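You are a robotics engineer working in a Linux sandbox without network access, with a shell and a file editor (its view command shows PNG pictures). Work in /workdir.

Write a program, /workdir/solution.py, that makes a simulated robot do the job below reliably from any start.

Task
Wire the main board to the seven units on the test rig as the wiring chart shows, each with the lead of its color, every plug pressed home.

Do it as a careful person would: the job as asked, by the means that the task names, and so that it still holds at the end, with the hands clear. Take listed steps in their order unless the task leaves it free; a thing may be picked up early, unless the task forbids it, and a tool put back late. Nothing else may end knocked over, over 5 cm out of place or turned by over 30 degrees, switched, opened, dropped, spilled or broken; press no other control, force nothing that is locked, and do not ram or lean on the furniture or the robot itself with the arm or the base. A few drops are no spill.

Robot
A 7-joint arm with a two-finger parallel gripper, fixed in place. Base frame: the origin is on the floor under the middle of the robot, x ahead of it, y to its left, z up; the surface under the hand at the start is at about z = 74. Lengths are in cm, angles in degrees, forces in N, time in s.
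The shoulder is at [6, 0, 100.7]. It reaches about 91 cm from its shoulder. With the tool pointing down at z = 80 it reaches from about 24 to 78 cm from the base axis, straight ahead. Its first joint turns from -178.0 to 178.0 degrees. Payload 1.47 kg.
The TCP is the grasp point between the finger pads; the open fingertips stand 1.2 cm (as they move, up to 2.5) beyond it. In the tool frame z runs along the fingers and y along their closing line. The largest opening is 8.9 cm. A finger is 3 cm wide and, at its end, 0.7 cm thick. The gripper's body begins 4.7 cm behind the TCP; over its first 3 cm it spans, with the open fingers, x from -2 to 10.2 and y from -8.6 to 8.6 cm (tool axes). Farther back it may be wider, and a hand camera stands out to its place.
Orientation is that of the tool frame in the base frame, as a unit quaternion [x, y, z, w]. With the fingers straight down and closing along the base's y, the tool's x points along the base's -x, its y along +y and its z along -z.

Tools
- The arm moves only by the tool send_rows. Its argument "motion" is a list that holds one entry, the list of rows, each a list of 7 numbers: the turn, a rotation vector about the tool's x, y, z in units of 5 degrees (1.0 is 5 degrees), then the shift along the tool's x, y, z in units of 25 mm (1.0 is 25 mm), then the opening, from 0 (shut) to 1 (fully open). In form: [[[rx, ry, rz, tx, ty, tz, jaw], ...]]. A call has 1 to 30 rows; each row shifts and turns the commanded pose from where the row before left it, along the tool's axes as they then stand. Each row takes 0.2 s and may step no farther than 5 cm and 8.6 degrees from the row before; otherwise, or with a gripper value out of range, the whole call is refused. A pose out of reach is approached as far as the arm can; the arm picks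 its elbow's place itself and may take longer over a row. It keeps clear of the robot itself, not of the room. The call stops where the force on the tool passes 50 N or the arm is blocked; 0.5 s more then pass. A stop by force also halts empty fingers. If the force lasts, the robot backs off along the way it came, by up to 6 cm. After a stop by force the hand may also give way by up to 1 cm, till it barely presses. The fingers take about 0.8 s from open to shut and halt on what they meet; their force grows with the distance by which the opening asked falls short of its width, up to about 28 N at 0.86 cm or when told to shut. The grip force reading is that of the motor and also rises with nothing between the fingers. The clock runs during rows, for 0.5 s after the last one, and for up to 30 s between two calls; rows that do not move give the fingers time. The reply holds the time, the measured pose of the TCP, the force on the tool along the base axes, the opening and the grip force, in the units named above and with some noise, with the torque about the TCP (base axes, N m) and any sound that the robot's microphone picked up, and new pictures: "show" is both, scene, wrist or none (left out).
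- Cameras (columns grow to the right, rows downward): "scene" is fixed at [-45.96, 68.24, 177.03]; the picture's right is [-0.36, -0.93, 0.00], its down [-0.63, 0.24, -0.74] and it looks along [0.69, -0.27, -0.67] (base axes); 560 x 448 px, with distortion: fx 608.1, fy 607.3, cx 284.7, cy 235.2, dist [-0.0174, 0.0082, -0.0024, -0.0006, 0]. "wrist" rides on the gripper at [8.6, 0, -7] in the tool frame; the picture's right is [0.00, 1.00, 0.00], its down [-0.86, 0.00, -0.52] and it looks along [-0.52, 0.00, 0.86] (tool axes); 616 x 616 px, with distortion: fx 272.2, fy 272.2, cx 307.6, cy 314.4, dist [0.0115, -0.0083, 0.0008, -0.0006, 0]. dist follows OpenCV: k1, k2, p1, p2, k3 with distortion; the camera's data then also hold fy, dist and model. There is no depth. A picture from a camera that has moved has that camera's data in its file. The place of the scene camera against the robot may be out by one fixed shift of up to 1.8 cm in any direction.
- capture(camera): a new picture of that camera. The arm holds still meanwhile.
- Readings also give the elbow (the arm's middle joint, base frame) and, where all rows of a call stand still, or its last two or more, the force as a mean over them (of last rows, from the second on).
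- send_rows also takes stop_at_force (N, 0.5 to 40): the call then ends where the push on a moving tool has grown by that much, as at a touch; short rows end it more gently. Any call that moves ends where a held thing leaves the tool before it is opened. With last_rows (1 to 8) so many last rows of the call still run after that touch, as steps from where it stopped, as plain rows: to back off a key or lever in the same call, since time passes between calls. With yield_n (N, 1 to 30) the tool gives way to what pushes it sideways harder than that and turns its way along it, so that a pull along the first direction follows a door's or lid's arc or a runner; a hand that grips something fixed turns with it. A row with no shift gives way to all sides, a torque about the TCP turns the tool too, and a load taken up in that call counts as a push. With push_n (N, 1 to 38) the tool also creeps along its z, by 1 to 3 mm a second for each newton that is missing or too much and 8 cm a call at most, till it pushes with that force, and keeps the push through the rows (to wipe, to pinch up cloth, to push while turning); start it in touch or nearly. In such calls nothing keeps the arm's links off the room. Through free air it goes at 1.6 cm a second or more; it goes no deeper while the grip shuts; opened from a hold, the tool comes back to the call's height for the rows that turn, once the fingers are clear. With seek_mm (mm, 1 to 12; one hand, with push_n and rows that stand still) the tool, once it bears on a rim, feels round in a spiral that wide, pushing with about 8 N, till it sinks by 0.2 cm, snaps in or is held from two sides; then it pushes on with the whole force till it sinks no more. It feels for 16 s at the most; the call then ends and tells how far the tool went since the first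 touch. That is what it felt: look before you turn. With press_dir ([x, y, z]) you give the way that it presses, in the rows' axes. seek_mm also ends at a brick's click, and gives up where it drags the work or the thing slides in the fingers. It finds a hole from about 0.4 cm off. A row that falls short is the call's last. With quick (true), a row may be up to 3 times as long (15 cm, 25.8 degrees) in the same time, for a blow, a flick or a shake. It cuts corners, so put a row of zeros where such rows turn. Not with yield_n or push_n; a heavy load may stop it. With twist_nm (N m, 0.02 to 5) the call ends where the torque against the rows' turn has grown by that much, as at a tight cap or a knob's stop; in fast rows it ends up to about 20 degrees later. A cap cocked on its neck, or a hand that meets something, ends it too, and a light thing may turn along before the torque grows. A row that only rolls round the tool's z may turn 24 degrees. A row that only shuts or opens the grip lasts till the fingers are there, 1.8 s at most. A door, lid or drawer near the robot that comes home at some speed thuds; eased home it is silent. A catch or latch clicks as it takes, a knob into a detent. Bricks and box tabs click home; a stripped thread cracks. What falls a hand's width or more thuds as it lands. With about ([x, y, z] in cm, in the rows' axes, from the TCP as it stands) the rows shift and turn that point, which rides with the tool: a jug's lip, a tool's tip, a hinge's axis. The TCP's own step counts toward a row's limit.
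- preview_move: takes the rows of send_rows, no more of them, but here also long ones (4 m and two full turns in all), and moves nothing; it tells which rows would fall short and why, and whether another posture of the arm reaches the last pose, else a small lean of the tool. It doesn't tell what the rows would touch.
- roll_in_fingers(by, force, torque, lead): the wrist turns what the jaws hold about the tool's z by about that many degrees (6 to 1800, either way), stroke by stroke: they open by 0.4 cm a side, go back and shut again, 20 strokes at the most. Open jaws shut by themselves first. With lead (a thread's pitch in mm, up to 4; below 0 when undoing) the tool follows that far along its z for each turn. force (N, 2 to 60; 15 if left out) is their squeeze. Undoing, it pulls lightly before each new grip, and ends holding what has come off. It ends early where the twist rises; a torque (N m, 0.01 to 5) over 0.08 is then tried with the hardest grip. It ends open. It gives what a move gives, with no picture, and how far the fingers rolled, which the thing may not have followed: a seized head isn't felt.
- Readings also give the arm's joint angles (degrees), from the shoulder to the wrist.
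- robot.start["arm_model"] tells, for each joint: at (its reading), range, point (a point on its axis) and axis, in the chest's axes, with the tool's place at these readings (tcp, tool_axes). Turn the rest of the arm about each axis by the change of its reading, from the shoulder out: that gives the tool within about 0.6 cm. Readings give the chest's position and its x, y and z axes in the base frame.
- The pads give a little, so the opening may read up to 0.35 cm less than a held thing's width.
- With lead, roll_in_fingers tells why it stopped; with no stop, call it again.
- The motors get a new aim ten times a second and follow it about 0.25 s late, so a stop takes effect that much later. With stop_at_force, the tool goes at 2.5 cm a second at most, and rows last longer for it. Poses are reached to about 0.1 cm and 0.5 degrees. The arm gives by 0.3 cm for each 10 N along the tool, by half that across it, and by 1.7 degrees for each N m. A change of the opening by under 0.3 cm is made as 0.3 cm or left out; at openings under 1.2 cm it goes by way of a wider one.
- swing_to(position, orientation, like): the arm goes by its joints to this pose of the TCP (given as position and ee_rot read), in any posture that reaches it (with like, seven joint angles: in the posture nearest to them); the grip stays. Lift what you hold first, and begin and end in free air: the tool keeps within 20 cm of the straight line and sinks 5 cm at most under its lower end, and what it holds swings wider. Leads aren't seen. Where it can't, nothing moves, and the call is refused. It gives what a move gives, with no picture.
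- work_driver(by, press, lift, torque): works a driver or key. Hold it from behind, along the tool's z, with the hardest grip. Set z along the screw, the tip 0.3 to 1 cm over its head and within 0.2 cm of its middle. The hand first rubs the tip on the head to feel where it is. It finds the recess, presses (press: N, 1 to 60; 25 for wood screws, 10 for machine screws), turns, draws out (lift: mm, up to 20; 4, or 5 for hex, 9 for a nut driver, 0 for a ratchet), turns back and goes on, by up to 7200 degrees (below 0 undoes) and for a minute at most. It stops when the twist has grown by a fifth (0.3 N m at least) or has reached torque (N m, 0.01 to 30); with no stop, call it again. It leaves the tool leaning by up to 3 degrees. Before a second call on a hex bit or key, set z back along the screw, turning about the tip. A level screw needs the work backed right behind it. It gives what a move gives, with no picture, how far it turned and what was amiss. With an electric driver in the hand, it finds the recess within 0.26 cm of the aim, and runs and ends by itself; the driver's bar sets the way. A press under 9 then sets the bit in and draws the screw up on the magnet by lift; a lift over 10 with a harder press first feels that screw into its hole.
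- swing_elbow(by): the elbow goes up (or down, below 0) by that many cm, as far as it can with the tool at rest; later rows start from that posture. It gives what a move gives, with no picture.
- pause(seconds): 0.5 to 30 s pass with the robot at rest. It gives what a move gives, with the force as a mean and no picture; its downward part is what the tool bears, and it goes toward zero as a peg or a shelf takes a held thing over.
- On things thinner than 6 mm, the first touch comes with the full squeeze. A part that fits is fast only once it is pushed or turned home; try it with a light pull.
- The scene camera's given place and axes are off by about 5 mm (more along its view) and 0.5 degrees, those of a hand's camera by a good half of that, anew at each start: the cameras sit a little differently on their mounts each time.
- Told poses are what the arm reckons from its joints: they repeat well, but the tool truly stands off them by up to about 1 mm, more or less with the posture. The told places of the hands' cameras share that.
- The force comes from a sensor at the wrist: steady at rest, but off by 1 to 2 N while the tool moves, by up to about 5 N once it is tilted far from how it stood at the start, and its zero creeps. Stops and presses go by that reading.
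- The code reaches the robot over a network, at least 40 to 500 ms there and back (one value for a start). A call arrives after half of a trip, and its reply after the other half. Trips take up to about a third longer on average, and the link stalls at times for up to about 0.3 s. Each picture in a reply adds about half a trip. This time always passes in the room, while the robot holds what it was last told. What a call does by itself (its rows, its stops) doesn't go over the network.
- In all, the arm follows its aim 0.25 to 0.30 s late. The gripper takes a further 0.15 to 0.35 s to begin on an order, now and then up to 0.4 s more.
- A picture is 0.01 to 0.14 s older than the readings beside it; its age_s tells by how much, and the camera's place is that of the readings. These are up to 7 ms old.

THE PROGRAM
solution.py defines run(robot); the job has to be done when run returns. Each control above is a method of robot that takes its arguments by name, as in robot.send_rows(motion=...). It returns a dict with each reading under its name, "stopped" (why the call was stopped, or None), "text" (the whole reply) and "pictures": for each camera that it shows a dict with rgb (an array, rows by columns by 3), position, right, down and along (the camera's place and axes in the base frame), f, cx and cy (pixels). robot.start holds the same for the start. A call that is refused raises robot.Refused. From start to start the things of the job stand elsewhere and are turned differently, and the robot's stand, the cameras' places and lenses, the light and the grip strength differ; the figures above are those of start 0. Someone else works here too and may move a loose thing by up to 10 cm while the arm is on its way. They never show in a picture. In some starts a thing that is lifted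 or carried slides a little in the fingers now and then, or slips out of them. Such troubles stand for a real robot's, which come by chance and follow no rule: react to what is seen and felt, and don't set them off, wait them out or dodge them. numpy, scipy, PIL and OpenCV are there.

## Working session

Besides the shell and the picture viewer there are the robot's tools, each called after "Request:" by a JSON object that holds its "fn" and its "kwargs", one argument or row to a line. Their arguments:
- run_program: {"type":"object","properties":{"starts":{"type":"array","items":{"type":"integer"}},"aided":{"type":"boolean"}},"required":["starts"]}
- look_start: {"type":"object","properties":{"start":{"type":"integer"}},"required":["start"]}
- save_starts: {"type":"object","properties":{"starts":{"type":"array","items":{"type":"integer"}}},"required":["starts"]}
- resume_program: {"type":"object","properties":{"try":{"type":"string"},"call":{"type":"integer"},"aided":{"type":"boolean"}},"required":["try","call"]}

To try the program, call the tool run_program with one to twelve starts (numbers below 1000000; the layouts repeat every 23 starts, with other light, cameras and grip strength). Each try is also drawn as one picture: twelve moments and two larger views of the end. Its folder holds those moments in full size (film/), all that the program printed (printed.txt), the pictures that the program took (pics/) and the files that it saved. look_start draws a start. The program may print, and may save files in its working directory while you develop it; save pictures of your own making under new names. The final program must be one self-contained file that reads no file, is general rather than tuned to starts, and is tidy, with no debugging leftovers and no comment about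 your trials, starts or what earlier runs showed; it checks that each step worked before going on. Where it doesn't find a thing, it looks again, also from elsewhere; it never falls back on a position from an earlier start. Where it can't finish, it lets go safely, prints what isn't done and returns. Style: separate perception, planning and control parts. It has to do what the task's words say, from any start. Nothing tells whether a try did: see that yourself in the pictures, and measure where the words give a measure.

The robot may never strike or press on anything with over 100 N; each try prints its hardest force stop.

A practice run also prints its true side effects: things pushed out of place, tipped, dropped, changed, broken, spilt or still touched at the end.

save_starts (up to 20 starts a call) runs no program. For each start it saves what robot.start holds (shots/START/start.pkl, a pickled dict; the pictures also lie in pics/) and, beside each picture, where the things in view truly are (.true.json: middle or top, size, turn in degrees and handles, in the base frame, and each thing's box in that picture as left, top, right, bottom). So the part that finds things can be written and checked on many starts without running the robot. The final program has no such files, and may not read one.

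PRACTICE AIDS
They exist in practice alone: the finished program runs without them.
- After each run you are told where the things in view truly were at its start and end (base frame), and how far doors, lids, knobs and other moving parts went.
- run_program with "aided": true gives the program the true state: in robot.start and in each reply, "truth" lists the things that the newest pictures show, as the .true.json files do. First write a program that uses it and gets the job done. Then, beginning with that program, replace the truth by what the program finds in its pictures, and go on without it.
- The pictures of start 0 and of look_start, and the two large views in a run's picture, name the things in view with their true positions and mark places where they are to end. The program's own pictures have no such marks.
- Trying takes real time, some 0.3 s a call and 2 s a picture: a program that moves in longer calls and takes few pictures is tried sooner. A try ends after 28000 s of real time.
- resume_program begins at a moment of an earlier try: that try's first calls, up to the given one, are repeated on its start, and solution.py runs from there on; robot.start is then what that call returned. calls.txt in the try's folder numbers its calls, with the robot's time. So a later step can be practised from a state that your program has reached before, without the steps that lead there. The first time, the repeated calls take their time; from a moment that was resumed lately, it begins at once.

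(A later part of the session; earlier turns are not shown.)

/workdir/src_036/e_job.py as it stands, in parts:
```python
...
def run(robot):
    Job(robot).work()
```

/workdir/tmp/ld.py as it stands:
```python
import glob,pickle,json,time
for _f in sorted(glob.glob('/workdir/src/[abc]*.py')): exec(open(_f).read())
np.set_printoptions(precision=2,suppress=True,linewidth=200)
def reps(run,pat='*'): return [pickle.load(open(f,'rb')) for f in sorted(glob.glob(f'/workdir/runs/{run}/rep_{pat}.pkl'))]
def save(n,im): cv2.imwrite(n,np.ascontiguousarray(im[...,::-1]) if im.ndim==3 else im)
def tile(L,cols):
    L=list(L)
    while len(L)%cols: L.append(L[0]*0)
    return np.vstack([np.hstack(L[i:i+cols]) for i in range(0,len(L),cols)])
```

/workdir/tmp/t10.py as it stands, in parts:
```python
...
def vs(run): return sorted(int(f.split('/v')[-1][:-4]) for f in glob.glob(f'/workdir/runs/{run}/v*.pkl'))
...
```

```bash
cd /workdir; cat src/d_arm.py
```

```text
# ---------------------------------------------------------------- control: the arm


class Setback(Exception):
    """A step did not go as planned; the caller looks again and retries."""


class Arm:
    """Sends moves to the robot and keeps its latest readings."""

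    FULL_OPENING = 8.9
    # Pushes in N: a pin that has not begun to sink has missed; a plug is home; no push is harder.
    TRIAL_PUSH, HOME_PUSH, HARDEST_PUSH = 16.0, 20.0, 30.0

    def __init__(self, robot, room):
        self.robot = robot
        self.planner = Planner(Kinematics(robot.start), room)
        self.opening = robot.start["width"]
        self.offsets = np.zeros(7)
        self.sounds = ""
        self.note(robot.start)

    def note(self, reply):
        self.q = np.array(reply["joint angles"], float)
        self.stance = Stance(self.q, Pose(np.array(reply["position"], float), Rotation.from_quat(reply["ee_rot"]).as_matrix()))
        self.pose = self.planner.kinematics.true_pose(self.stance, self.offsets)
        self.width = reply["width"]
        self.sounds += str(reply.get("heard") or "")
        return reply

    def motion(self, steps):
        """The rows for steps that are each given in the tool's frame."""
        jaw = float(np.clip(self.opening / self.FULL_OPENING, 0, 1))
        return [[[*(np.degrees(rotvec(step.R)) / 5).tolist(), *(step.p / 2.5).tolist(), jaw] for step in steps]]

    def steps(self, poses):
        return [first.inverse() @ second for first, second in zip([self.pose] + poses, poses)]

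    def send(self, steps, **options):
        """Runs one call; returns its reply. Only a touch that was asked for may end it early."""
        try:
            reply = self.note(self.robot.send_rows(motion=self.motion(steps), **options))
        except self.robot.Refused as refusal:
            raise Setback(f"a move was refused: {refusal}") from refusal
        if reply["stopped"] and not options:
            raise Setback(f"the arm was stopped: {reply['stopped']}")
        return reply

    def move(self, waypoints, step=4.5):
        """Goes through the waypoints in straight lines."""
        poses = subdivide(self.pose, waypoints, step, 8.0)
        for first in range(0, len(poses), 30):
            part = poses[first:first + 30]
            reply = self.send(self.steps(part))
            if apart(self.pose, part[-1]) > (0.3 if "out of reach" in reply["text"] else 2.5):
                raise Setback("the arm fell short of its aim")

    def feel(self, goal, step, force):
        """Goes slowly toward a pose till the tool touches something; tells whether it did."""
        poses = subdivide(self.pose, [goal], step, 4.0)
        return any(self.send(self.steps(poses[first:first + 30]), stop_at_force=force)["stopped"]
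                   for first in range(0, len(poses), 30))

    def can_follow(self, waypoints, reserve=0.0):
        """Whether the arm gets along the waypoints as it stands, by the planner's and by the robot's own reckoning."""
        return (self.planner.follow(self.q[None], self.pose, waypoints)[0] >= reserve
                and "would fall short" not in self.robot.preview_move(motion=self.motion(self.steps(waypoints[:30])))["text"])

    def nudge(self, shift, rock=0.0):
        """Shifts the commanded pose, which differs from the true one under load, and turns it about the tool's y.

        Returns the force felt then."""
        reply = self.send([Pose(self.pose.R.T @ shift, turn([0, 1, 0], rock))] + [STILL] * 3)
        return np.array(reply.get("mean force", reply["ft_force"]), float)

    def wait(self, seconds):
        self.note(self.robot.pause(seconds=seconds))

    def jaws(self, opening):
        self.opening = opening
        self.send([STILL] * 2)

    def clasp(self, width):
        """Shuts the fingers little by little on something that is fixed, while the hand gives way to it."""
        rest = self.nudge(np.zeros(3))
        for self.opening in (*np.arange(self.width - 0.35, width - 0.7, -0.35), 0):
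            reply = self.send([STILL] * 4, yield_n=3)
            if reply["stopped"] or np.linalg.norm(reply["ft_force"] - rest) > 15:
                raise Setback("something is in the way of the fingers")

    def picture(self, camera="wrist"):
        """A picture, taken once the arm has come to rest."""
        self.wait(0.5)
        reply = self.robot.capture(camera=camera)
        self.sounds += str(reply.get("heard") or "")
        return reply["pictures"][camera]

    def press(self, tip, aim, toward, rocks, aligned=False):
        """Pushes a held plug's pin (`tip`, in the tool frame) down toward `aim`, step by step, and eases off again.

        Sideways forces are given way to, except along `toward` until the pin is in, since the plug could buckle in
        the fingers that way. A plug that sticks is turned by the `rocks`. A pin that may miss its socket, not being
        known to be `aligned`, is not pushed hard till it sinks. Returns how far it sank after the first touch, and how
        high over `aim` it ended."""
        start, commanded, force = self.pose.p, np.zeros(3), np.zeros(3)
        rest, heard, touch, sunk, rocks = self.nudge(np.zeros(3)), len(self.sounds), None, 0.0, list(rocks)
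        while commanded[2] > -4 and self.pose.out(tip)[2] > aim[2] - 0.6:
            home = "snap" in self.sounds[heard:]
            if force[2] >= (self.HOME_PUSH if home else self.HARDEST_PUSH if aligned or sunk > 0.07 else self.TRIAL_PUSH):
                break
            rock = rocks.pop(0) if rocks and force[2] > self.HOME_PUSH else 0.0
            step = 0.02 * force * [1, 1, 0] - (self.pose.R @ (turn([0, 1, 0], rock) @ tip - tip) if rock else 0.25 * UP)
            if sunk < 0.3 and not home:
                step -= toward * (toward @ (0.02 * force + 0.8 * (self.pose.out(tip) - aim)))
            commanded += step
            force = self.nudge(step, rock) - rest
            if touch is None and force[2] > 2.5:
                touch = self.pose.out(tip)[2]
            sunk = 0.0 if touch is None else touch - self.pose.out(tip)[2]
        left = self.pose.out(tip)[2] - aim[2]
        self.nudge(self.pose.p - start - commanded)
        return sunk, left

    def rise(self):
        """Goes up to the height for travel; a stretched arm draws in on the way."""
        top, inward = raised(self.pose), -6 * unit(self.pose.p * [1, 1, 0])
        if top.p[2] > self.pose.p[2] + 1:
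            self.move([top if self.planner.follow(self.q[None], self.pose, [top])[0] > -2 else top.moved(inward)])

    def swing(self, posture):
        position, R = self.planner.kinematics.forward(posture[None])[:2]
        reply = self.note(self.robot.swing_to(position=position[0].tolist(), like=posture.tolist(),
                                              orientation=Rotation.from_matrix(R[0]).as_quat().tolist()))
        if reply["stopped"]:
            raise Setback(f"the arm was stopped: {reply['stopped']}")

    def reach(self, way, reserve=0.5):
        """Brings the tool to a way's first pose, in a posture that suits the rest; tells whether there is one."""
        turning, onward = angle_between(way[0].R, self.pose.R), way[1:] + [raised(way[-1])]
        near = np.linalg.norm(way[0].p - self.pose.p) < 16 and turning < 70
        lead_in = [way[0]] if near else [raised(self.pose), raised(way[0]), way[0]]
        if turning < 110 and self.planner.spares_cords(self.pose, lead_in) and self.can_follow(lead_in + onward, 2.0):
            self.move(lead_in)
            return True
        for posture in self.planner.starts(self.q, [raised(way[0]), way[0]] + onward, reserve)[:4]:
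            self.rise()
            try:
                stops = self.planner.swings(self.q, posture)
                for stop in stops:
                    self.swing(stop)
            except self.robot.Refused:
                continue
            if stops and self.can_follow([way[0]] + onward):
                self.move([way[0]])
                return True
        return False

    def reach_any(self, ways):
        """Goes to the start of the first of these ways that is clear and that the arm can follow, and returns it."""
        for way in ways:
            if min(room.hand_gap(pose, 3.0) for pose in way for room in (self.planner.room, self.planner.arches)) > 2:
                if self.reach(way):
                    return way
        raise Setback("the arm finds no pose from which to look")
```

```bash
cd /workdir; sed -n 280,326p src/e_job.py; cat src/c_plan.py
```

```text
    def grasp(self, lead, grip):
        """Closes in on a free plug, following it if it has shifted, and shuts the fingers on it."""
        def followed():
            seen = follow_plug(self.bench.look(), lead, grip.plug, grip.width)
            if on_rig(self.bench.rig, grip.plug.p):
                return grip
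            if seen is None:
                raise Setback(f"the {lead.colour} plug is not where it was")
            return grip._replace(plug=seen)

        self.arm.move([(grip.plug @ grip.hold).moved(2.4 * UP)], step=2.0)
        grip = followed()
        if self.arm.feel(grip.plug @ grip.hold, 0.5, 8):
            raise Setback(f"something is in the way of the {lead.colour} plug")
        grip = followed()
        offset = (grip.plug @ grip.hold).inverse() @ self.arm.pose
        if np.linalg.norm(offset.p) > 0.2 or angle_between(offset.R, np.eye(3)) > 6:
            self.arm.move([grip.plug @ grip.hold])
        self.arm.jaws(0)
        self.confirm(lead, grip, 0.22)
        self.trail = [self.arm.pose]

    def take_seated(self, lead, socket, ways_for):
        """Takes hold of a plug in its socket, in a grip and posture that suit one of the ways."""
        for grip in seated_grips(self.bench.rig, lead, socket, self.bench.room):
            tool, self.arm.opening = grip.plug @ grip.hold, grip.opening
            if any(self.arm.reach([tool.at([0, 0, -6]), tool] + tool_path(grip, way)) for way in ways_for(grip)):
                if self.arm.feel(tool, 0.5, 8):
                    self.draw_back()
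                    self.arm.rise()
                    continue
                self.arm.clasp(grip.width)
                return self.confirm(lead, grip, 0.7)
        raise Setback(f"the arm finds no grip on the seated {lead.colour} plug")

    def confirm(self, lead, grip, tolerance):
        """Makes sure that the fingers have shut on the plug as meant."""
        if not -0.17 < self.arm.width - grip.width < tolerance:
            raise Setback(f"the fingers did not close squarely on the {lead.colour} plug")
        self.grip = squared(grip, self.arm.pose)

    def carry(self, ways):
        """Takes the held plug along a way that the arm can follow, to just over its end, and returns that end."""
        ways = list(ways)
        for reserve, way in itertools.product((0.0, -1.5), ways):
            path = tool_path(self.grip, way)


# ---------------------------------------------------------------- planning: looks, grips and ways

CAMERA = np.array([8.6, 0.0, -7.0])     # the hand camera's place in the tool frame
CAMERA_DIP = 31.1                       # the angle between its view and the fingers
CORD_HEIGHT = 19.0                      # from this height on the fingers are clear of the cords' arches
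TRAVEL_HEIGHT = 27.0                    # the tool crosses the bench this high
HANG_HEIGHT = 30.0                      # a plug held this high lifts the lead's other plug off the bench
PIN_TIP = (ROUND_BODY[2] + PIN_LENGTH) * UP

# `plug` is the plug's pose with its x toward the camera, and `hold` the tool's pose in that frame.
Grip = namedtuple("Grip", "plug hold width opening")
# How far the tool may lean from square to a plug and be set back toward its cord; how high it stays over the bench;
# and by how much it may be lifted for that on a narrow and on a wide plug.
Manner = namedtuple("Manner", "leans backs floor lifts")


def gaze(target, distance, side, tilt, slant=0.0, above=10.0, roll=0.0):
    """The tool pose from which the camera sees the target `above` degrees over the picture's middle.

    The camera is on the hand's `side` (a heading) and stands `tilt` degrees out that way from the target's
    vertical, and `slant` degrees across; `roll` turns the hand about the line of sight."""
    def leaning(degrees):
        return -UP * np.cos(np.radians(degrees)) - level(side) * np.sin(np.radians(degrees))

    R = axes(leaning(tilt + above - CAMERA_DIP), level(side))
    swing = Pose(target, turn(level(side), slant) @ turn(leaning(tilt), roll))
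    return swing @ Pose(-distance * leaning(tilt) - R @ CAMERA, R)


def overreach(tool):
    """The level shift by which the wrist is farther from the shoulder than a slightly bent arm reaches."""
    wrist = tool.out(HAND[0, :3]) - SHOULDER
    reach = 61 + 7 * np.linalg.norm(np.cross(unit(wrist), tool.R[:, 2]))
    return unit(wrist * [1, 1, 0]) * max(np.hypot(*wrist[:2]) - np.sqrt(max(reach ** 2 - wrist[2] ** 2, 0)), 0)


def drawn_in(tool):
    """A pose high over the bench, brought within reach."""
    return tool.moved(-overreach(tool)) if tool.p[2] > BENCH_Z + CORD_HEIGHT + 3 else tool


def raised(tool):
    return drawn_in(tool.moved(UP * max(BENCH_Z + TRAVEL_HEIGHT - tool.p[2], 0)))


def stereo_ways(target, side):
    """Pairs of tool poses that see the target from two directions, the handiest first."""
    for distance, aside in itertools.product((21, 28, 35), (0, 40, -40, 90, -90, 180)):
        for tilt, slants in itertools.product((-12, 10, -30), ((-22, 22), (-40, 0), (40, 0))):
            yield [gaze(target, distance, side + aside, tilt, slant) for slant in slants]


def hold(depth, lean):
    """The tool in the frame of a plug `depth` thick: it leans back over the cord, fingers behind the front face."""
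    R = turn([0, 1, 0], lean - 90)
    corner = np.array([0.22 - depth / 2, 0, ROUND_BODY[2] - 0.25 - FINGER_WIDTH * np.cos(np.radians(lean))])
    return Pose(corner + FINGER_WIDTH / 2 * R[:, 0] - FINGER_REACH * R[:, 2], R)


def grips(lead, plug, manner, room):
    """The grips on a plug for which the hand has room, the best first."""
    (leans, backs, floor, lifts), found = manner, []
    for back, quarter, twist, (rank, lean) in itertools.product(backs, range(4), (0, 12, -12, 25, -25), enumerate(leans)):
        depth, width = 2 * np.roll(lead.body[:2], quarter)
        frame = plug.turned(UP, 90 * quarter + twist)
        relative = hold(depth, lean).moved(-back * UP)
        slope = abs(frame.R[2, 1])
        if (frame @ relative).R[2, 2] > -0.25 or slope > 0.6 or frame.R[2, 0] < -0.3:
            continue
        for play, least in itertools.product((1.6, 0.9, 0.5), (-0.5, 0.0, 0.3)):
            tips = (frame @ relative).out([[x, y * (width + play + 1.4) / 2, FINGER_REACH] for x in (-1.5, 1.5) for y in (-1, 1)])
            lift = max((BENCH_Z + floor - tips[:, 2].min()) / max(frame.R[2, 0], 0.4), least)
            grip = Grip(frame, relative.moved([lift, 0, 0]), width, width + play)
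            tool = frame @ grip.hold
            if (lift < lifts[int(width > 1.5)] and np.linalg.norm(overreach(tool)) < 4.5
                    and room.hand_gap(tool, grip.opening) > 0.05):
                found.append((0.3 * rank + abs(twist) / 10 + max(lift, 4 * lift) + 2 * slope + 1.6 - play + abs(back), grip))
                break
    return [grip for _, grip in sorted(found, key=lambda item: item[0])]


def squared(grip, tool):
    """The grip as it stands once the fingers have shut at this pose, centring the plug and squaring it up."""
    plug = tool.inverse() @ grip.plug
    along = unit(plug.R[:, 2] * [1, 0, 1])
    plug = Pose(plug.p * [1, 0, 1], axes(along, np.cross([0, 1, 0], along)))
    return grip._replace(plug=tool @ plug, hold=plug.inverse())


def to_plug_in(plug, kinked):
    """How to take a plug that is to be pushed in. The hand must clear a reared plug's cord, or one that is `kinked`."""
    best = 68 if dip_of(plug) < 3 and not kinked else np.clip(48 + dip_of(plug) / 2, 53, 68)
    return Manner([lean for lean in best + np.array([0, -6, 6, -12, -18, 12]) if 46 < lean < 75], (0,), 0.17, (0.42, 0.15))


def to_carry(over_cords):
    """How to take a plug that is only carried, with the fingers clear of a cord beside it if need be."""
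    floor = 0.55 if over_cords else 0.17
    return Manner((20, 0, 40, 60, 70), (0, 0.7, -0.8, 1.3), floor, (floor + 0.25,) * 2)


def overhangs(rig, socket, tool, room):
    """Whether the hand would lean over the plug in the next socket, or its camera come down close upon a plug."""
    camera = tool.out(CAMERA)
    side = unit(rig.into(camera)[:2] - SOCKETS[socket, :2])[0]
    beside = socket + int(np.sign(side))
    return (abs(side) > 0.6 and beside in room.boxes and beside // COUNT == socket // COUNT) or room.plugs().box_gap(camera) < 2.3


def seats(rig, socket, lead, grip, sides, room, careful):
    """The plug's poses in a socket for which the hand has room, with the camera toward each of `sides`."""
    for side in sides:
        if lead.body is FLAT_BODY and side % 180 != (0 if grip.width > 1.5 else 90):
            continue
        seat = rig @ Pose(SOCKETS[socket] + UP * lead.body[2], plug_axes(side, 90))
        if not (careful and overhangs(rig, socket, seat @ grip.hold, room)) and all(
                room.hand_gap(seat @ grip.hold, grip.width + play) > 0.05 for play in (0, 0.8)):
            yield seat


def seated_grips(rig, lead, socket, room):
    """The grips on a plug that stands in its socket, from the front if possible."""
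    others = Room({name: box for name, box in room.boxes.items() if name != socket})
    for side, lean in itertools.product((-90, -60, -120, 0, 180, 90), (50, 58, 66) if socket < COUNT else (68, 62, 74)):
        depth, width = 2 * np.roll(lead.body[:2], 1 if side % 180 else 0)
        grip = Grip(None, hold(depth, lean).moved(-0.2 * UP), width, 2.7)
        for seat in seats(rig, socket, lead, grip, [side], others, True):
            yield grip._replace(plug=seat)


def attitude(plug):
    """The heading toward which a plug tips, and how far it dips."""
    yaw = heading(plug.R[:, 1]) + 90
    return yaw, float(np.degrees(np.arctan2(-plug.R[2, 2], plug.R[:, 2] @ level(yaw))))


def upright(plug):
    return plug.R[2, 2] < -0.75


def sweep(stops):
    """Plug poses through stops given as position, heading and dip, which all change evenly."""
    poses = [Pose(stops[0][0], plug_axes(*stops[0][1:]))]
    for first, second in zip(stops, stops[1:]):
        count = int(np.ceil((abs(second[1] - first[1]) + abs(second[2] - first[2]) + 1) / 35))
        for share in np.arange(1, count + 1) / count:
            place, yaw, dip = (a + share * (b - a) for a, b in zip(first, second))
            poses.append(Pose(place, plug_axes(yaw, dip)))
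    return poses


def turns(start, goal):
    """The goal heading as reached from the start by the short and, unless it is far, by the long way round."""
    short = wrap(goal - start)
    return [start + short] + ([start + short - np.sign(short) * 360] if abs(short) > 90 else [])


def above(place, height):
    return np.r_[place[:2], BENCH_Z + height]


def hoist(rig, plug, tail):
    """Stops that lift a plug till its lead hangs free, without dragging its `tail` far, and take it to the front."""
    yaw, dip = attitude(plug)
    over = plug.p + 0.55 * (tail - plug.p)
    along, away, _ = rig.into(over)
    if on_rig(rig, tail):
        height, route = HANG_HEIGHT + 8, [(along, -14)]
    else:
        along = np.sign(along) * max(abs(along), 31)
        height, route = HANG_HEIGHT, [(along, away), (np.sign(along) * 29, -12)] if away > -7 else []
    return ([(plug.p + 5 * UP, yaw, dip), (above(over, height - 5), yaw, 25), (above(over, height), yaw, 25)]
            + [(rig.out([*place, height]), yaw, 25) for place in route])


def laying_ways(rig, first_stops, outward, landing, last_stops):
    """Ways that set a hanging lead's free plug down at `landing` and draw the cord out toward `outward`."""
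    yaw, place = first_stops[-1][1], rig.out([*landing, 0]) + 7 * outward * rig.R[:, 0]
    for drawing in turns(yaw, heading(outward * rig.R[:, 0])):
        yield sweep(first_stops + [(above(place, HANG_HEIGHT), drawing, 25), (above(place, HANG_HEIGHT - 7), drawing, 25)]
                    + last_stops(drawing))


def outer_side(lead):
    """The direction from the middle of the board's row toward the lead's socket."""
    return 1 if lead.board >= COUNT // 2 else -1


def ways_to_board(rig, lead, grip, first_stops, room, careful):
    """Ways into the board's socket that leave the other plug lying in front of the rig."""
    along, outer = SOCKETS[lead.board, 0], outer_side(lead)
    either = abs(along) < 8 and not careful
    for swing, outward in itertools.product((0, 30, 60, 90), (outer, -outer) if either else (outer,)):
        for seat in seats(rig, lead.board, lead, grip, [-90 + outward * (90 - swing)], room, careful):
            def last_stops(drawing):
                yaw = drawing + wrap(attitude(seat)[0] - drawing + outward) - outward
                return [(rig.out([along - 3 * outward, -9, 17]), (drawing + yaw) / 2, 55), (seat.p + 7 * UP, yaw, 90)]

            for way in laying_ways(rig, first_stops, outward, (along - 18 * outward, -16.5), last_stops):
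                yield way + [seat]


def lying(rig, lead, grip, place):
    """The middle of the held plug just before it lies on the bench at a place in the rig's frame."""
    return rig.out([*place, lead.body[:2].sum() - grip.width / 2 + 0.15])


def ways_to_bench(rig, lead, grip, first_stops):
    """Ways that lay the whole lead out along the free strip in front of the rig."""
    for outward in (outer_side(lead), -outer_side(lead)):
        end = lying(rig, lead, grip, (13 * outward, -13.5))
        yield from laying_ways(rig, first_stops, outward, (-19 * outward, -12),
                               lambda drawing: [(end + 4 * UP, drawing, 0), (end, drawing, 0)])


def ways_aside(rig, lead, grip, anchor):
    """Ways that lay the free plug of a lead that is seated in `anchor` on another part of the strip."""
    yaw, dip = attitude(grip.plug)
    start, base = grip.plug.p, SOCKETS[anchor]
    places = [(base[0] + across, -14 + base[1] / 3) for across in (-15, 15, -7, 7)]
    for end in sorted((lying(rig, lead, grip, place) for place in places if abs(place[0]) < 21),
                      key=lambda end: abs(np.linalg.norm(end - start) - 14)):
        goal = yaw + wrap(heading(end - rig.out(base)) - yaw)
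        height = 17 if on_rig(rig, start) else 6
        yield sweep([(above(start, height), yaw, dip), (above(end, height), goal, 15), (end + 2 * UP, goal, 0), (end, goal, 0)])


def ways_across(rig, lead, grip, anchor, socket, room, careful):
    """Ways that take the free plug of a lead that is seated in `anchor` into its other socket.

    A hand that has to lean back toward the anchor passes behind it, lest the cord loop round the fingers."""
    yaw, dip = attitude(grip.plug)
    toward = np.sign(SOCKETS[socket, 0] - SOCKETS[anchor, 0]) or 1
    for swing in (0, 30, -30, 60, 90, -60, -90, 180):
        for seat in seats(rig, socket, lead, grip, [-90 + toward * swing], room, careful):
            middle = (grip.plug.p + rig.out(SOCKETS[anchor]) + seat.p) / 3
            first = 0.6 * grip.plug.p + 0.4 * middle
            if swing == -90:
                first, middle = rig.out(SOCKETS[anchor] + [[-8 * toward, -8, 0], [-4 * toward, 6, 0]])
            for goal in turns(yaw, attitude(seat)[0]):
                yield sweep([(grip.plug.p + 4 * UP, yaw, dip), (above(first, 14), yaw + 0.15 * (goal - yaw), max(dip, 40)),
                             (above(middle, 19), yaw + 0.7 * (goal - yaw), 80), (above(seat.p, 17), goal, 90)]) + [seat]


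def pressing_pose(seat, grip, rock=0.0):
    """The tool's pose for the push: the plug tips back a little, which sets the gripped patch right over its pin."""
    return seat.at(PIN_TIP).turned([0, 1, 0], 3 + rock).at(-PIN_TIP) @ grip.hold


def rocking(seat, grip, room):
    """The turns by which a plug that sticks is rocked about its pin, without the hand coming down on other plugs."""
    angles = [angle for angle in (-4, -8, -12, -16, -8, -2, 3, 8, 0)
              if angle >= 0 or room.plugs().hand_gap(pressing_pose(seat, grip, angle)) > -0.3]
    return [step for step in np.diff(angles, prepend=0) if step]


def winding(seat, grip, room, heights):
    """Tool poses that wind a held plug down over its seat, eight to a turn and as wide as there is room.

    A cord that crosses over the socket then slips off the plug's face instead of being pinched under it."""
    def gap(plug):
        return min(room.hand_gap(plug @ grip.hold, grip.width), room.gap(plug.p) - 1.1)

    for index, height in enumerate(heights):
        centre = seat.moved(UP * height)
        least = min(gap(centre) - 0.02, 0.25)
        wider = (centre.moved(share * min(1.0 + height / 5, 1.8) * level(45 * index)) for share in (1, 0.7, 0.4, 0))
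        yield next(plug for plug in wider if gap(plug) >= least) @ grip.hold


def pecks():
    """Offsets along the plug's x and y at which its pin is tried on a socket, the likeliest first."""
    spots = [(0.2 * (along + across % 2 / 2), 0.17 * across) for along in range(-3, 4) for across in range(-2, 3)]
    return sorted(spots, key=lambda spot: np.hypot(spot[0], 1.3 * spot[1]))[:23]


def withdrawal(tool, height=CORD_HEIGHT):
    """Back along the fingers from a plug that has been let go, till they are out of the cords, and up."""
    clear = tool.at([0, 0, -np.clip((BENCH_Z + height - tool.p[2]) / max(-tool.R[2, 2], 0.1), 0.3, 15)])
    return [clear, raised(clear)]


def tool_path(grip, way):
    """The tool's poses for taking the plug along its way and leaving it at the end."""
    path = [drawn_in(pose @ grip.hold) for pose in way]
    return path + (withdrawal(path[-1]) if upright(way[-1]) else [raised(path[-1])])


def furnish(room, rig):
    """Enters the rig and the wall behind it."""
    room.put("plate", rig, [-22.6, -7.1, 0], [22.6, 14.1, 0.85])
    room.put("board", rig, [-14.1, -6.4, 0], [14.1, 2.5, 2.9])
    room.put("board sockets", rig, [-12.1, -1.3, 0], [12.1, 1.3, 3.8])
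    room.put("units", rig, [-22.4, 3.5, 0], [22.4, 13.5, 3.45])
    room.put("motors", rig, [-21.5, 8.9, 0], [21.5, 13.5, 5.0])
    room.put("wall", rig, [-120, 44, 0], [120, 70, 120])


def in_detail(room, rig):
    """The room with the rig's parts entered one by one, for fingers that reach in among them."""
    parts = Room({name: box for name, box in room.boxes.items() if name not in ("board sockets", "units", "motors")})
    parts.put("board", rig, [-14.1, -6.4, 0], [14.1, 2.3, 1.85])
    parts.put("labels", rig, [-22.4, 3.5, 0], [22.4, 5.4, 3.45])
    for along in (-6.2, 6.2):
        parts.put(("capacitors", along), rig, [along - 1.1, -5.4, 0], [along + 1.1, -4.4, 2.9])
    for socket, place in enumerate(SOCKETS):
        top = rig.at(place)
        parts.put(("socket", socket), top, [-1.3, -1.3, -3], [1.3, 1.3, 0])
        if socket >= COUNT:
            parts.put(("unit", socket), top, [-2.1, 1.8, -3], [2.1, 6.2, 0])
        if socket in room.boxes:
            parts.put(("cord", socket), top, [-0.9, -0.9, 3.3], [0.9, 0.9, 5.1])
    return parts


def put_chart(room, chart, doubt):
    room.put("chart", chart, [-21.3 - doubt, 0, -4], [21.3 + doubt, 30.3 + doubt, 0.3 + doubt])
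    room.put("chart stand", Pose(chart.p, axes(UP, chart.R[:, 0])), [-21.3, 0, 0], [21.3, 24, 1])
    room.put("chart back", Pose(chart.p, axes(UP, chart.R[:, 0])), [-21.3, 12, 0], [21.3, 24, 22])


def put_arch(room, rig, lead):
    ends = SOCKETS[[lead.board, lead.unit], 0]
    room.put(lead.colour, rig, [ends.min() - 5, -4, 0], [ends.max() + 5, 14, CORD_HEIGHT])


def put_plug(room, name, lead, plug):
    room.put(name, plug, -lead.body - BOOT_LENGTH * UP, lead.body + PIN_LENGTH * UP)
```

```bash
cd /workdir; ls runs | tail -14; cat tmp/dev.py; cat tmp/s1.py
```

```text
035_start125
035_start126
035_start128
035_start134
040_start120
040_start206
040_start215
040_start219
040_start225
040_start236
040_start245
040_start265
040_start269
040_start279


# ---- practice instrumentation (never part of the final file)
import pickle as _pk, time as _time
np.set_printoptions(precision=2,suppress=True,linewidth=220)
_S=dict(t=0,truth=[],job=None,n=0,call=0,press=None)
def _ypr(R):
    z=R[:,2]; y=heading(z); p=-np.degrees(np.arcsin(z[2])); r=heading((plug_axes(y,p).T@R)[:,0]); return np.array([y,p,r]).round(0)
def _pl(P):
    r=_S['job'].bench.rig; P=r.inverse()@P; return f'{P.p.round(1)} {_ypr(P.R)}'
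def _log(*a):
    s=f"[{_S['call']} {_S['t']:.0f}s] "+' '.join(str(x) for x in a)
    open('log.txt','a').write(s+'\n')
def _truth(colour,P):
    c=[t for t in _S['truth'] if t['name']==colour+' plug']
    if not c: return ''
    t=min(c,key=lambda t:np.linalg.norm(t['centre']-P.p)); y=_ypr(P.R)
    return f"| err {P.into(t['centre'])} dpitch {90-t['tilt']-y[1]:.0f}"
_CAP=2500; _EXTRA=False
class _Over(BaseException): pass
class _Rob:
    def __init__(s,r): s.r=r; s.start=r.start; s.Refused=r.Refused
    def __getattr__(s,n):
        def f(**k):
            if n=='preview_move':
                rep=s.r.preview_move(**k)
                if 'short' in rep['text']: _log('  preview',rep['text'][:150])
                return rep
            _S['call']+=1
            if _S['t']>_CAP: raise _Over()
            try: rep=getattr(s.r,n)(**k)
            except s.r.Refused as e:
                _log('REFUSED',n,str(e)[:150],np.round(k.get('like',[]))); _S['call']-=1; raise
            _S['t']=rep.get('time',_S['t']); _S['last']=rep
            if rep.get('truth') is not None and rep.get('pictures'): _S['truth']=rep['truth']
            if n=='capture':
                _S['n']+=1; p=dict(rep['pictures'][k['camera']]); p['rgb']=cv2.imencode('.png',p['rgb'])[1]
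                j=_S['job']; b=j.bench; _pk.dump(dict(pic=p,truth=rep.get('truth'),mount=b.mount and tuple(b.mount),rig=b.rig and tuple(b.rig),tool=tuple(j.arm.pose),stance=(j.arm.q,tuple(j.arm.stance.tool)),offsets=j.arm.offsets,gains=b.gains,
                    seated={k:tuple(v) for k,v in b.seated.items()},grip=j.hand.grip and (tuple(j.hand.grip.hold),j.hand.grip.width)),open(f"v{_S['call']:03d}.pkl",'wb'))
            elif n=='swing_to':
                off=np.abs(np.array(rep['joint angles'])-k['like']).max().round()
                if off>12 or rep.get('stopped'): _log('  swing',np.round(k['like']),'off',off,rep.get('stopped'))
            if _S['press'] is not None and 'mean force' in rep: _S['press'].append((rep['position'][2],rep['mean force'][2],(rep.get('heard') or '')+('r%+.0f'%(5*k['motion'][0][0][1]) if abs(k['motion'][0][0][1])>.01 else '')))
            elif 'out of reach' in rep['text']: _log('  SHORT',rep['text'].split('out of reach')[1][30:170])
            elif (rep.get('stopped') and 'stop_at_force' not in k) or rep.get('heard'):
                _log('  >',(rep.get('stopped') or '')[:110],'heard',rep.get('heard'),'F',rep.get('ft_force'),'w',rep.get('width'))
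            return rep
        return f
def _wrap(cls,name,pre=None,post=None):
    g=getattr(cls,name)
    def f(self,*a,**k):
        if pre: pre(self,*a,**k)
        try: r=g(self,*a,**k)
        except Setback as e:
            if _S['press']: _log('   press',' '.join(f'{z-_S["press"][0][0]:.2f}/{f-_S["press"][0][1]:.0f}{h}' for z,f,h in _S['press'][1:-1])); _S['press']=None; _S['job'].bench.look()
            _S['press']=None
            if not getattr(e,'_l',0): e._l=1; _log('SETBACK',name,str(e)[:200],'w',_S['job'].arm.width,'q',_S['job'].arm.q.round())
            raise
        if post: post(self,r,*a,**k)
        return r
    setattr(cls,name,f)
def _gr(g): return f'lean {np.degrees(np.arctan2(g.hold.R[2,2],-g.hold.R[0,2])):.0f} w {g.width:.1f} open {g.opening:.1f} tipx {g.hold.out([-1.5,0,FINGER_REACH])[0]:.2f}'
def _inhand(self):
    if 'truth' in _S['last'] or _LOOK: self.bench.look(); return _truth(_S['lead'].colour,self.arm.pose@self.grip.hold.inverse())
    return ''
_LOOK=True
def _pressed(s,r,tip,aim,*a,**k):
    P=_S['press']; _S['press']=None; z0=aim[2]-(s.pose.R@tip)[2]-(s.pose.p-s.stance.tool.p)[2]; _log('   press',' '.join(f'{z-z0:.2f}/{f-P[0][1]:.0f}{h}' for z,f,h in P[1:-1]))
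    if not any('snap' in h for _,_,h in P) and (r[0]>0.3 or _S.get('miss',0)<_S['call']-60): _S['miss']=_S['call']; _S['job'].bench.look()
_wrap(Bench,'survey',post=lambda s,r,*a:_log('rig',s.rig.p,round(heading(s.rig.R[:,0]),1),'mount',(s.told_mount.inverse()@s.mount).p,np.degrees(rotvec(s.told_mount.R.T@s.mount.R)),'dq',s.arm.offsets,'grip',_S['last'].get('gripper_force'),''.join(f'{l.colour[0]}{l.unit-7}{"f" if l.body is FLAT_BODY else ""} ' for l in s.leads)))
_wrap(Bench,'scan',post=lambda s,r,spot:_log('scan',spot,' '.join(l.colour+':'+''.join('(%.0f,%.0f%s)'%(*s.rig.into(p.pose.p)[:2],'c'*int(p.crowded)) for p in s.records[l.colour].plugs)+(f'b{s.records[l.colour].buried:.1f}' if s.records[l.colour].buried>.05 else '') for l in s.loose() if any(np.linalg.norm(s.rig.into(p.pose.p)[:2]-spot)<30 for p in s.records[l.colour].plugs))))
_wrap(Bench,'inspect',post=lambda s,r,lead,*a:_log('  inspect',lead.colour,*((_pl(r),f'h {hover(lead,r):.1f}',_truth(lead.colour,r)) if r else ('NONE',s.rig.into(a[0]).round()))))
_wrap(Bench,'search'); _wrap(Bench,'check',pre=lambda s:_S.update(fits=[]),post=lambda s,r:_log('check',' '.join(_S['fits']),'| out',[k for k in range(14) if k not in s.seated]))
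_fs=presence
def presence(views,lead,k,seat,mouths):
    q=_fs(views,lead,k,seat,mouths)
    t=[t for t in _S['truth'] if t['name']==lead.colour+' plug' and np.linalg.norm(t['centre']-seat.p)<1.5]
    _S['fits'].append(f"{lead.colour[:2]}{'JU'[k//7]} {q:.1f}"+(f"({t[0]['centre'][2]-74-SOCKETS[k,2]-1.2+1e-6:.1f})" if t else '')); return q
_wrap(Hand,'take',post=lambda s,r,*a:r or _log('  no grip'))
_wrap(Hand,'take_seated',post=lambda s,r,lead,k,w:_log('  took seated',lead.colour,k,_gr(s.grip),'side',round(attitude(s.bench.rig.inverse()@s.grip.plug)[0]),'width',s.arm.width))
_wrap(Arm,'feel',post=lambda s,r,g,st,f:r and (f>5 or f==3.5) and (_log('  FELT' if f>5 else '  HOOK',_S['job'].bench.rig.into(s.pose.p).round(1),(s.pose.p-g.p),_S['job'].bench.rig.R.T@_S['last']['ft_force']),_S['job'].bench.look()))
_wrap(Arm,'clasp',pre=lambda s,w:_S.update(p0=s.pose),post=lambda s,r,w:_log('  clasp moved',_S['p0'].into(s.pose.p),np.degrees(rotvec(_S['p0'].R.T@s.pose.R)).round(1),_S['last']['ft_force']))
_wrap(Hand,'grasp',post=lambda s,r,lead,g:_log('  grasped',_gr(s.grip),'width',s.arm.width,'N',_S['last'].get('gripper_force'),_truth(lead.colour,s.grip.plug)))
_wrap(Hand,'carry',post=lambda s,r,w:_log('  carried side',round(attitude(s.bench.rig.inverse()@r)[0]),'w',s.arm.width,_inhand(s)))
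_wrap(Arm,'press',pre=lambda *a,**k:_S.update(press=[]),post=_pressed)
_wrap(Hand,'peck',pre=lambda s,*a:s.bench.look(),post=lambda s,r,seat,t:_log('  HOME' if r else '  IN','off',seat.into((s.arm.pose@s.grip.hold.inverse()).out([0,0,2.1]))-[0,0,2.1]))
for _n in ('connect_board','connect_other_end','start_over','lay_down'): _wrap(Job,_n,pre=lambda s,lead,*a,_n=_n:(_S.update(lead=lead),_log('==',_n,lead.colour)))
_wrap(Hand,'press_again',pre=lambda s,lead,k:(_S.update(lead=lead),_log('== press_again',lead.colour)))
_cal=calibrate
def calibrate(views,stances,*a):
    r=_cal(views,stances,*a); sp=[spot_mouths(v,r[0],0.4) for v in views]
    e=map_coordinates(finger_distances(views),4*views[0].project(FINGER_OUTLINE,r[1]).T[::-1]+1.5,order=1,mode='nearest')
    _log('calibrate',[(len(s),round(float(np.median([np.linalg.norm(v.project(r[0].out(SOCKETS[i]))-p) for i,p,_ in s] or [9])),2)) for v,s in zip(views,sp)],'edge %.2f %.2f'%(e.mean(),e.std()),'agree',r[4]); return r
def run(robot):
    job=Job(_Rob(robot)); _S['job']=job; t=_time.process_time()
    try:
        job.work()
        if _EXTRA: job.bench.doubts={4,int(_S['t'])%7}; job.secure(False); job.secure(True)
    except _Over: print('time cap')
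    finally:
        _log('end',sorted(job.bench.seated),'sounds',job.arm.sounds,'cpu',round(_time.process_time()-t)); print('seated',len(job.bench.seated),'time',_S['t'])
exec(open('/workdir/tmp/t10.py').read())
import sys
out=sys.argv[1]; cols=int(sys.argv[2]); sc=float(sys.argv[3]); L=[]
for a in sys.argv[4:]:
    run,ns=a.split(':')
    for n in ns.split(','):
        V=vs(run); n=int(n); n=V[n] if n<0 else max(k for k in V if k<=n)
        im=cv2.resize(loadv(run,n).rgb[...,::-1].copy(),None,fx=sc,fy=sc,interpolation=cv2.INTER_AREA if sc<1 else cv2.INTER_CUBIC)
        cv2.putText(im,f'{run[-7:]} {n}',(3,14),0,0.5,(0,255,255),1); L.append(im)
while len(L)%cols: L.append(L[0]*0)
cv2.imwrite(out,np.vstack([np.hstack(L[i:i+cols]) for i in range(0,len(L),cols)]))
```

```bash
cd /workdir; for s in 120 225 279; do echo == $s; grep -n -B6 -A14 -m1 HOOK runs/040_start$s/log.txt | cut -c1-170; done; echo; grep -c HOOK runs/03[35]_*/log.txt runs/040_*/log.txt
```

```text
== 120
96-[692 1470s] == connect_other_end orange
97-[699 1483s]   inspect orange [ -5.9 -13.1   1.2] [-110.   22.   87.] h 0.0 
98-[709 1508s]   grasped lean 59 w 1.4 open 3.0 tipx -1.00 width 1.4 N 23.9 
99-[712 1514s]   carried side -90 w 1.4 
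100-[730 1549s]    press 1.02/1 0.89/4 0.77/5 0.72/7 0.59/10 0.54/12 0.49/16 0.44/19 0.10/17snap 0.10/21
101-[730 1549s]   HOME off [-0.02  0.   -0.12]
102:[733 1555s]   HOOK [12.8  2.8 11.6] [ 3.97  0.   -7.38] [-0.3 -0.1 -0.1]
103-[737 1562s]   HOOK [12.8  0.  10.2] [ 0.56  0.03 -0.15] [-0.2  0.8  0.1]
104-[741 1567s]   HOOK [12.8  0.7 10.8] [ 4.44  0.03 -8.27] [-0.2  0.1  1. ]
105-[745 1572s]   HOOK [10.7  1.  10.1] [ 0.05 -1.85 -0.13] [ 1.4  0.6 -0.4]
106-[749 1577s]   HOOK [11.5  0.7 10.5] [ 4.42 -0.09 -8.49] [ 0.3  0.6 -1. ]
107-[753 1584s]   HOOK [15.  1. 10.] [ 0.13  0.5  -0.08] [-1.4 -0.1 -1.2]
108-[757 1589s]   HOOK [14.2  0.9 10.4] [ 4.62  0.07 -8.65] [-0.5 -0.5  0.6]
109-[761 1595s]   HOOK [16.1  1.1  9.8] [ 0.04  2.05 -0.14] [-1.4 -0.3 -0.1]
110-[765 1600s]   HOOK [15.3  0.8 10.3] [ 4.51  0.09 -8.69] [-0.7 -0.  -0.1]
111-[769 1606s]   HOOK [15.3 -0.5  9.9] [ 2.42  0.13 -0.12] [-1.   1.   0.1]
112-[773 1611s]   HOOK [15.2 -0.  10.3] [ 4.71  0.17 -8.69] [-1.3  1.  -0.7]
113-[777 1618s]   HOOK [11.7  0.2 10. ] [-0.05 -0.42 -0.01] [2.1 1.  0.7]
114-[781 1623s]   HOOK [12.5  0.1 10.2] [ 4.78  0.01 -8.79] [-0.   0.2  1.1]
115-[785 1628s]   HOOK [12.5 -0.4  9.7] [ 3.33 -0.03 -0.09] [1.2 1.3 0.7]
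116-[789 1634s]   >  heard pop, thud F [-0.3, 0.3, 1.1] w 2.21
== 225
91-[628 1115s] == connect_other_end orange
92-[635 1125s]   inspect orange [ -4.  -11.1   1.5] [-85.  39. 128.] h 0.0 
93-[646 1150s]   grasped lean 66 w 1.4 open 3.0 tipx -0.67 width 1.4 N 26.2 
94-[649 1156s]   carried side -90 w 1.4 
95-[666 1184s]    press 0.93/0 0.76/3 0.64/6 0.52/8 0.45/11 0.36/14 0.07/14snap 0.04/17 -0.01/21
96-[666 1184s]   HOME off [-0.03 -0.03 -0.01]
97:[669 1193s]   HOOK [12.8  3.3 11.8] [ 2.78  0.02 -7.22] [ 0.3 -0.4 -2.2]
98-[673 1199s]   HOOK [12.8  0.3 10.2] [ 0.46  0.1  -0.13] [ 0.6  1.  -0.5]
99-[677 1202s]   HOOK [12.9  0.8 11. ] [ 3.02 -0.06 -7.98] [1.  0.4 0.3]
100-[681 1207s]   HOOK [10.6  1.2 10.2] [ 0.03 -1.77 -0.05] [ 2.3  0.9 -0.1]
101-[685 1210s]   HOOK [11.5  0.9 10.8] [ 3.09 -0.05 -8.17] [ 0.7  0.5 -0.4]
102-[689 1216s]   HOOK [15.3  1.1 10.2] [-0.03  0.12 -0.17] [-0.8  0.2 -2.2]
103-[693 1220s]   HOOK [14.4  1.  10.6] [ 3.14  0.01 -8.4 ] [-0.   0.3 -1.5]
104-[697 1224s]   HOOK [16.2  1.2 10.1] [ 0.04  2.23 -0.08] [-0.4  0.2 -0.9]
105-[701 1228s]   HOOK [15.4  1.  10.6] [ 3.19  0.02 -8.38] [-0.3  0.3 -1.3]
106-[705 1233s]   HOOK [15.3 -0.6 10.1] [ 2.22  0.13 -0.07] [-0.2  1.2 -0.7]
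107-[709 1236s]   HOOK [15.2  0.  10.6] [ 3.3   0.02 -8.35] [-0.2  1.2 -1.4]
108-[713 1242s]   HOOK [11.8  0.1 10.1] [ 0.01 -0.44 -0.05] [ 2.6  0.6 -0.6]
109-[717 1245s]   HOOK [12.5 -0.1 10.6] [ 3.23 -0.07 -8.34] [ 1.4  0.8 -0.1]
110-[721 1249s]   HOOK [12.6 -1.  10.1] [ 2.93 -0.01 -0.13] [1.5 1.2 0. ]
111-[725 1253s]   >  heard pop, thud F [0.2, -0.9, 0.3] w 2.2
== 279
69-[417 735s] == connect_other_end yellow
70-[424 746s]   inspect yellow [-13.1  -8.3   1.2] [-57.  27.  93.] h 0.0 
71-[434 764s]   grasped lean 61 w 1.4 open 3.0 tipx -0.15 width 1.41 N 28.1 
72-[437 769s]   carried side -90 w 1.44 
73-[455 797s]    press 1.02/1 0.88/3 0.80/6 0.71/8 0.54/11 0.48/13 0.38/16 0.01/12snap -0.00/17 -0.02/20
74-[455 797s]   HOME off [ 0.01 -0.01 -0.03]
75:[458 802s]   HOOK [-0.1  2.2 11.7] [ 3.59  0.11 -7.26] [-1.5  1.3 -3.2]
76-[462 808s]   HOOK [-0.  -0.9 10.4] [0.31 0.13 0.01] [ 0.   2.1 -1.2]
77-[468 819s] == connect_board red
78-[476 832s]   inspect red [30.5 12.6  0.7] [87. -0.  0.] h 0.0 
79-[486 847s]   grasped lean 68 w 1.4 open 3.0 tipx -0.58 width 1.41 N 28.1 
80-[492 866s]   carried side 180 w 1.41 
81-[510 894s]    press 1.04/0 0.87/2 0.72/5 0.60/7 0.51/10 0.42/14 0.04/10snap 0.04/13 0.03/19 0.02/23
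82-[510 894s]   HOME off [ 0.    0.03 -0.05]
83-[514 905s] == connect_other_end red
84-[522 916s]   inspect red [  8.5 -11.    1.5] [ -84.   39. -145.] h 0.0 
85-[534 938s] SETBACK grasp the fingers did not close squarely on the red plug w 2.05 q [ 112.  -46. -121.  112.  -59.   86. -141.]
86-[537 942s] == connect_other_end red
87-[544 955s]   inspect red [  9.  -12.    1.4] [-64.  37. 162.] h 0.0 
88-[557 977s]   grasped lean 66 w 1.4 open 3.0 tipx -1.04 width 1.41 N 27.8 
89-[560 983s]   carried side -90 w 1.41 

runs/033_start71/log.txt:1
runs/033_start76/log.txt:0
runs/035_start115/log.txt:0
runs/035_start117/log.txt:1
runs/035_start118/log.txt:0
runs/035_start119/log.txt:1
runs/035_start120/log.txt:0
runs/035_start121/log.txt:0
runs/035_start123/log.txt:0
runs/035_start124/log.txt:0
runs/035_start125/log.txt:0
runs/035_start126/log.txt:0
runs/035_start128/log.txt:0
runs/035_start134/log.txt:1
runs/040_start120/log.txt:14
runs/040_start206/log.txt:0
runs/040_start215/log.txt:0
runs/040_start219/log.txt:0
runs/040_start225/log.txt:14
runs/040_start236/log.txt:1
runs/040_start245/log.txt:0
runs/040_start265/log.txt:0
runs/040_start269/log.txt:0
runs/040_start279/log.txt:5
```

```bash
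cd /workdir; for f in runs/03[35]_*/log.txt runs/040_*/log.txt; do echo "$f $(awk '/== connect_other_end orange/{f=1} f&&/inspect/{i=$0} f&&/carried side/{c=$0} f&&/HOOK/{h++} /== connect_board|check/{if(f&&c!=""){print i, "|", c, "| hooks", h+0; exit}}' $f | sed 's/\[[0-9]* [0-9]*s\] *//g' | cut -c1-150)"; done
```

```text
runs/033_start71/log.txt inspect orange [ -4.2 -11.1   1.5] [-89.  35. 121.] h 0.0  | carried side -90 w 1.41  | hooks 0
runs/033_start76/log.txt inspect orange [ -4.9 -10.2   1.2] [-83.  29.  87.] h 0.0  | carried side -90 w 1.44  | hooks 0
runs/035_start115/log.txt inspect orange [-3.7 -9.6  1.4] [-74.  30. 174.] h 0.1  | carried side 270 w 1.44  | hooks 0
runs/035_start117/log.txt inspect orange [ -5.2 -12.6   1. ] [-106.   12.   -2.] h 0.0  | carried side -90 w 1.39  | hooks 0
runs/035_start118/log.txt inspect orange [ -4.3 -11.1   1.6] [-88.  43. 124.] h 0.0  | carried side -90 w 1.44  | hooks 0
runs/035_start119/log.txt inspect orange [ -4.9 -12.6   1.2] [-102.   27.   95.] h 0.0  | carried side -90 w 1.4  | hooks 0
runs/035_start120/log.txt 
runs/035_start121/log.txt inspect orange [ -4.2 -11.1   1.6] [-85.  44. 129.] h 0.0  | carried side -90 w 1.44  | hooks 0
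runs/035_start123/log.txt inspect orange [ -5.4 -12.9   1. ] [-107.   14.   93.] h 0.0  | carried side -90 w 1.4  | hooks 0
runs/035_start124/log.txt inspect orange [-3.5 -9.2  1.4] [-75.  36. 174.] h 0.0  | carried side -90 w 1.4  | hooks 0
runs/035_start125/log.txt inspect orange [ -4.2 -10.9   1.6] [-84.  43. 139.] h 0.0  | carried side -90 w 1.39  | hooks 0
runs/035_start126/log.txt inspect orange [ -4.4 -10.9   1.4] [-85.  27. -51.] h 0.0  | carried side -90 w 1.44  | hooks 0
runs/035_start128/log.txt inspect orange [ -5.9 -13.4   1. ] [-114.   13.   92.] h 0.0  | carried side -90 w 1.4  | hooks 0
runs/035_start134/log.txt inspect orange [ -5.5 -13.3   1.3] [-113.   33.   86.] h 0.0  | carried side -90 w 1.41  | hooks 0
runs/040_start120/log.txt inspect orange [ -5.9 -13.1   1.2] [-110.   22.   87.] h 0.0  | carried side -90 w 1.4  | hooks 14
runs/040_start206/log.txt inspect orange [ -5.6 -13.    1. ] [-107.   15.   92.] h 0.0  | carried side -90 w 1.41  | hooks 0
runs/040_start215/log.txt inspect orange [ -4.6 -11.9   1.3] [-98.  31.  87.] h 0.0  | carried side -90 w 1.4  | hooks 0
runs/040_start219/log.txt inspect orange [ -4.7 -11.4   1.5] [-79.  37. -26.] h 0.0  | carried side -90 w 1.4  | hooks 0
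runs/040_start225/log.txt inspect orange [ -4.  -11.1   1.5] [-85.  39. 128.] h 0.0  | carried side -90 w 1.4  | hooks 14
runs/040_start236/log.txt inspect orange [ -4.1 -11.    1.5] [-85.  39. 134.] h 0.0  | carried side -90 w 1.39  | hooks 0
runs/040_start245/log.txt inspect orange [ -5.6 -12.9   1.1] [-107.   20.   91.] h 0.0  | carried side -90 w 1.41  | hooks 0
runs/040_start265/log.txt inspect orange [ -5.6 -12.7   1.1] [-107.   16.   93.] h 0.0  | carried side -90 w 1.45  | hooks 0
runs/040_start269/log.txt inspect orange [ -3.9 -10.7   1.6] [ -78.   41. -124.] h 0.0  | carried side -90 w 1.4  | hooks 0
runs/040_start279/log.txt inspect orange [ -4.2 -11.2   1.5] [-93.  37. 119.] h 0.0  | carried side -90 w 1.41  | hooks 3
```

```bash
cd /workdir; python - <<'E'
exec(open('/workdir/tmp/t10.py').read())
import re
args=[]
for s in (120,225,279,236,206,215):
    L=open(f'runs/040_start{s}/log.txt').read().split('\n')
    i=[k for k,l in enumerate(L) if '== connect_other_end orange' in l][0]
    g=[int(re.match(r'\[(\d+)',l)[1]) for l in L[i:] if 'carried side' in l][0]
    V=vs(f'040_start{s}')
    n=[k for k in V if k>=g-4][:4]
    print(s,g,n)
    args.append(f'040_start{s}:'+','.join(map(str,n)))
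import subprocess
subprocess.run(['python','tmp/s1.py','tmp/a.png','4','0.55']+args)
E
```

```text
120 712 [708, 712, 717, 735]
225 649 [645, 649, 654, 671]
279 746 [742, 746, 751, 771]
236 754 [750, 754, 759, 770]
206 797 [793, 797, 802, 825]
215 661 [657, 661, 666, 690]
```

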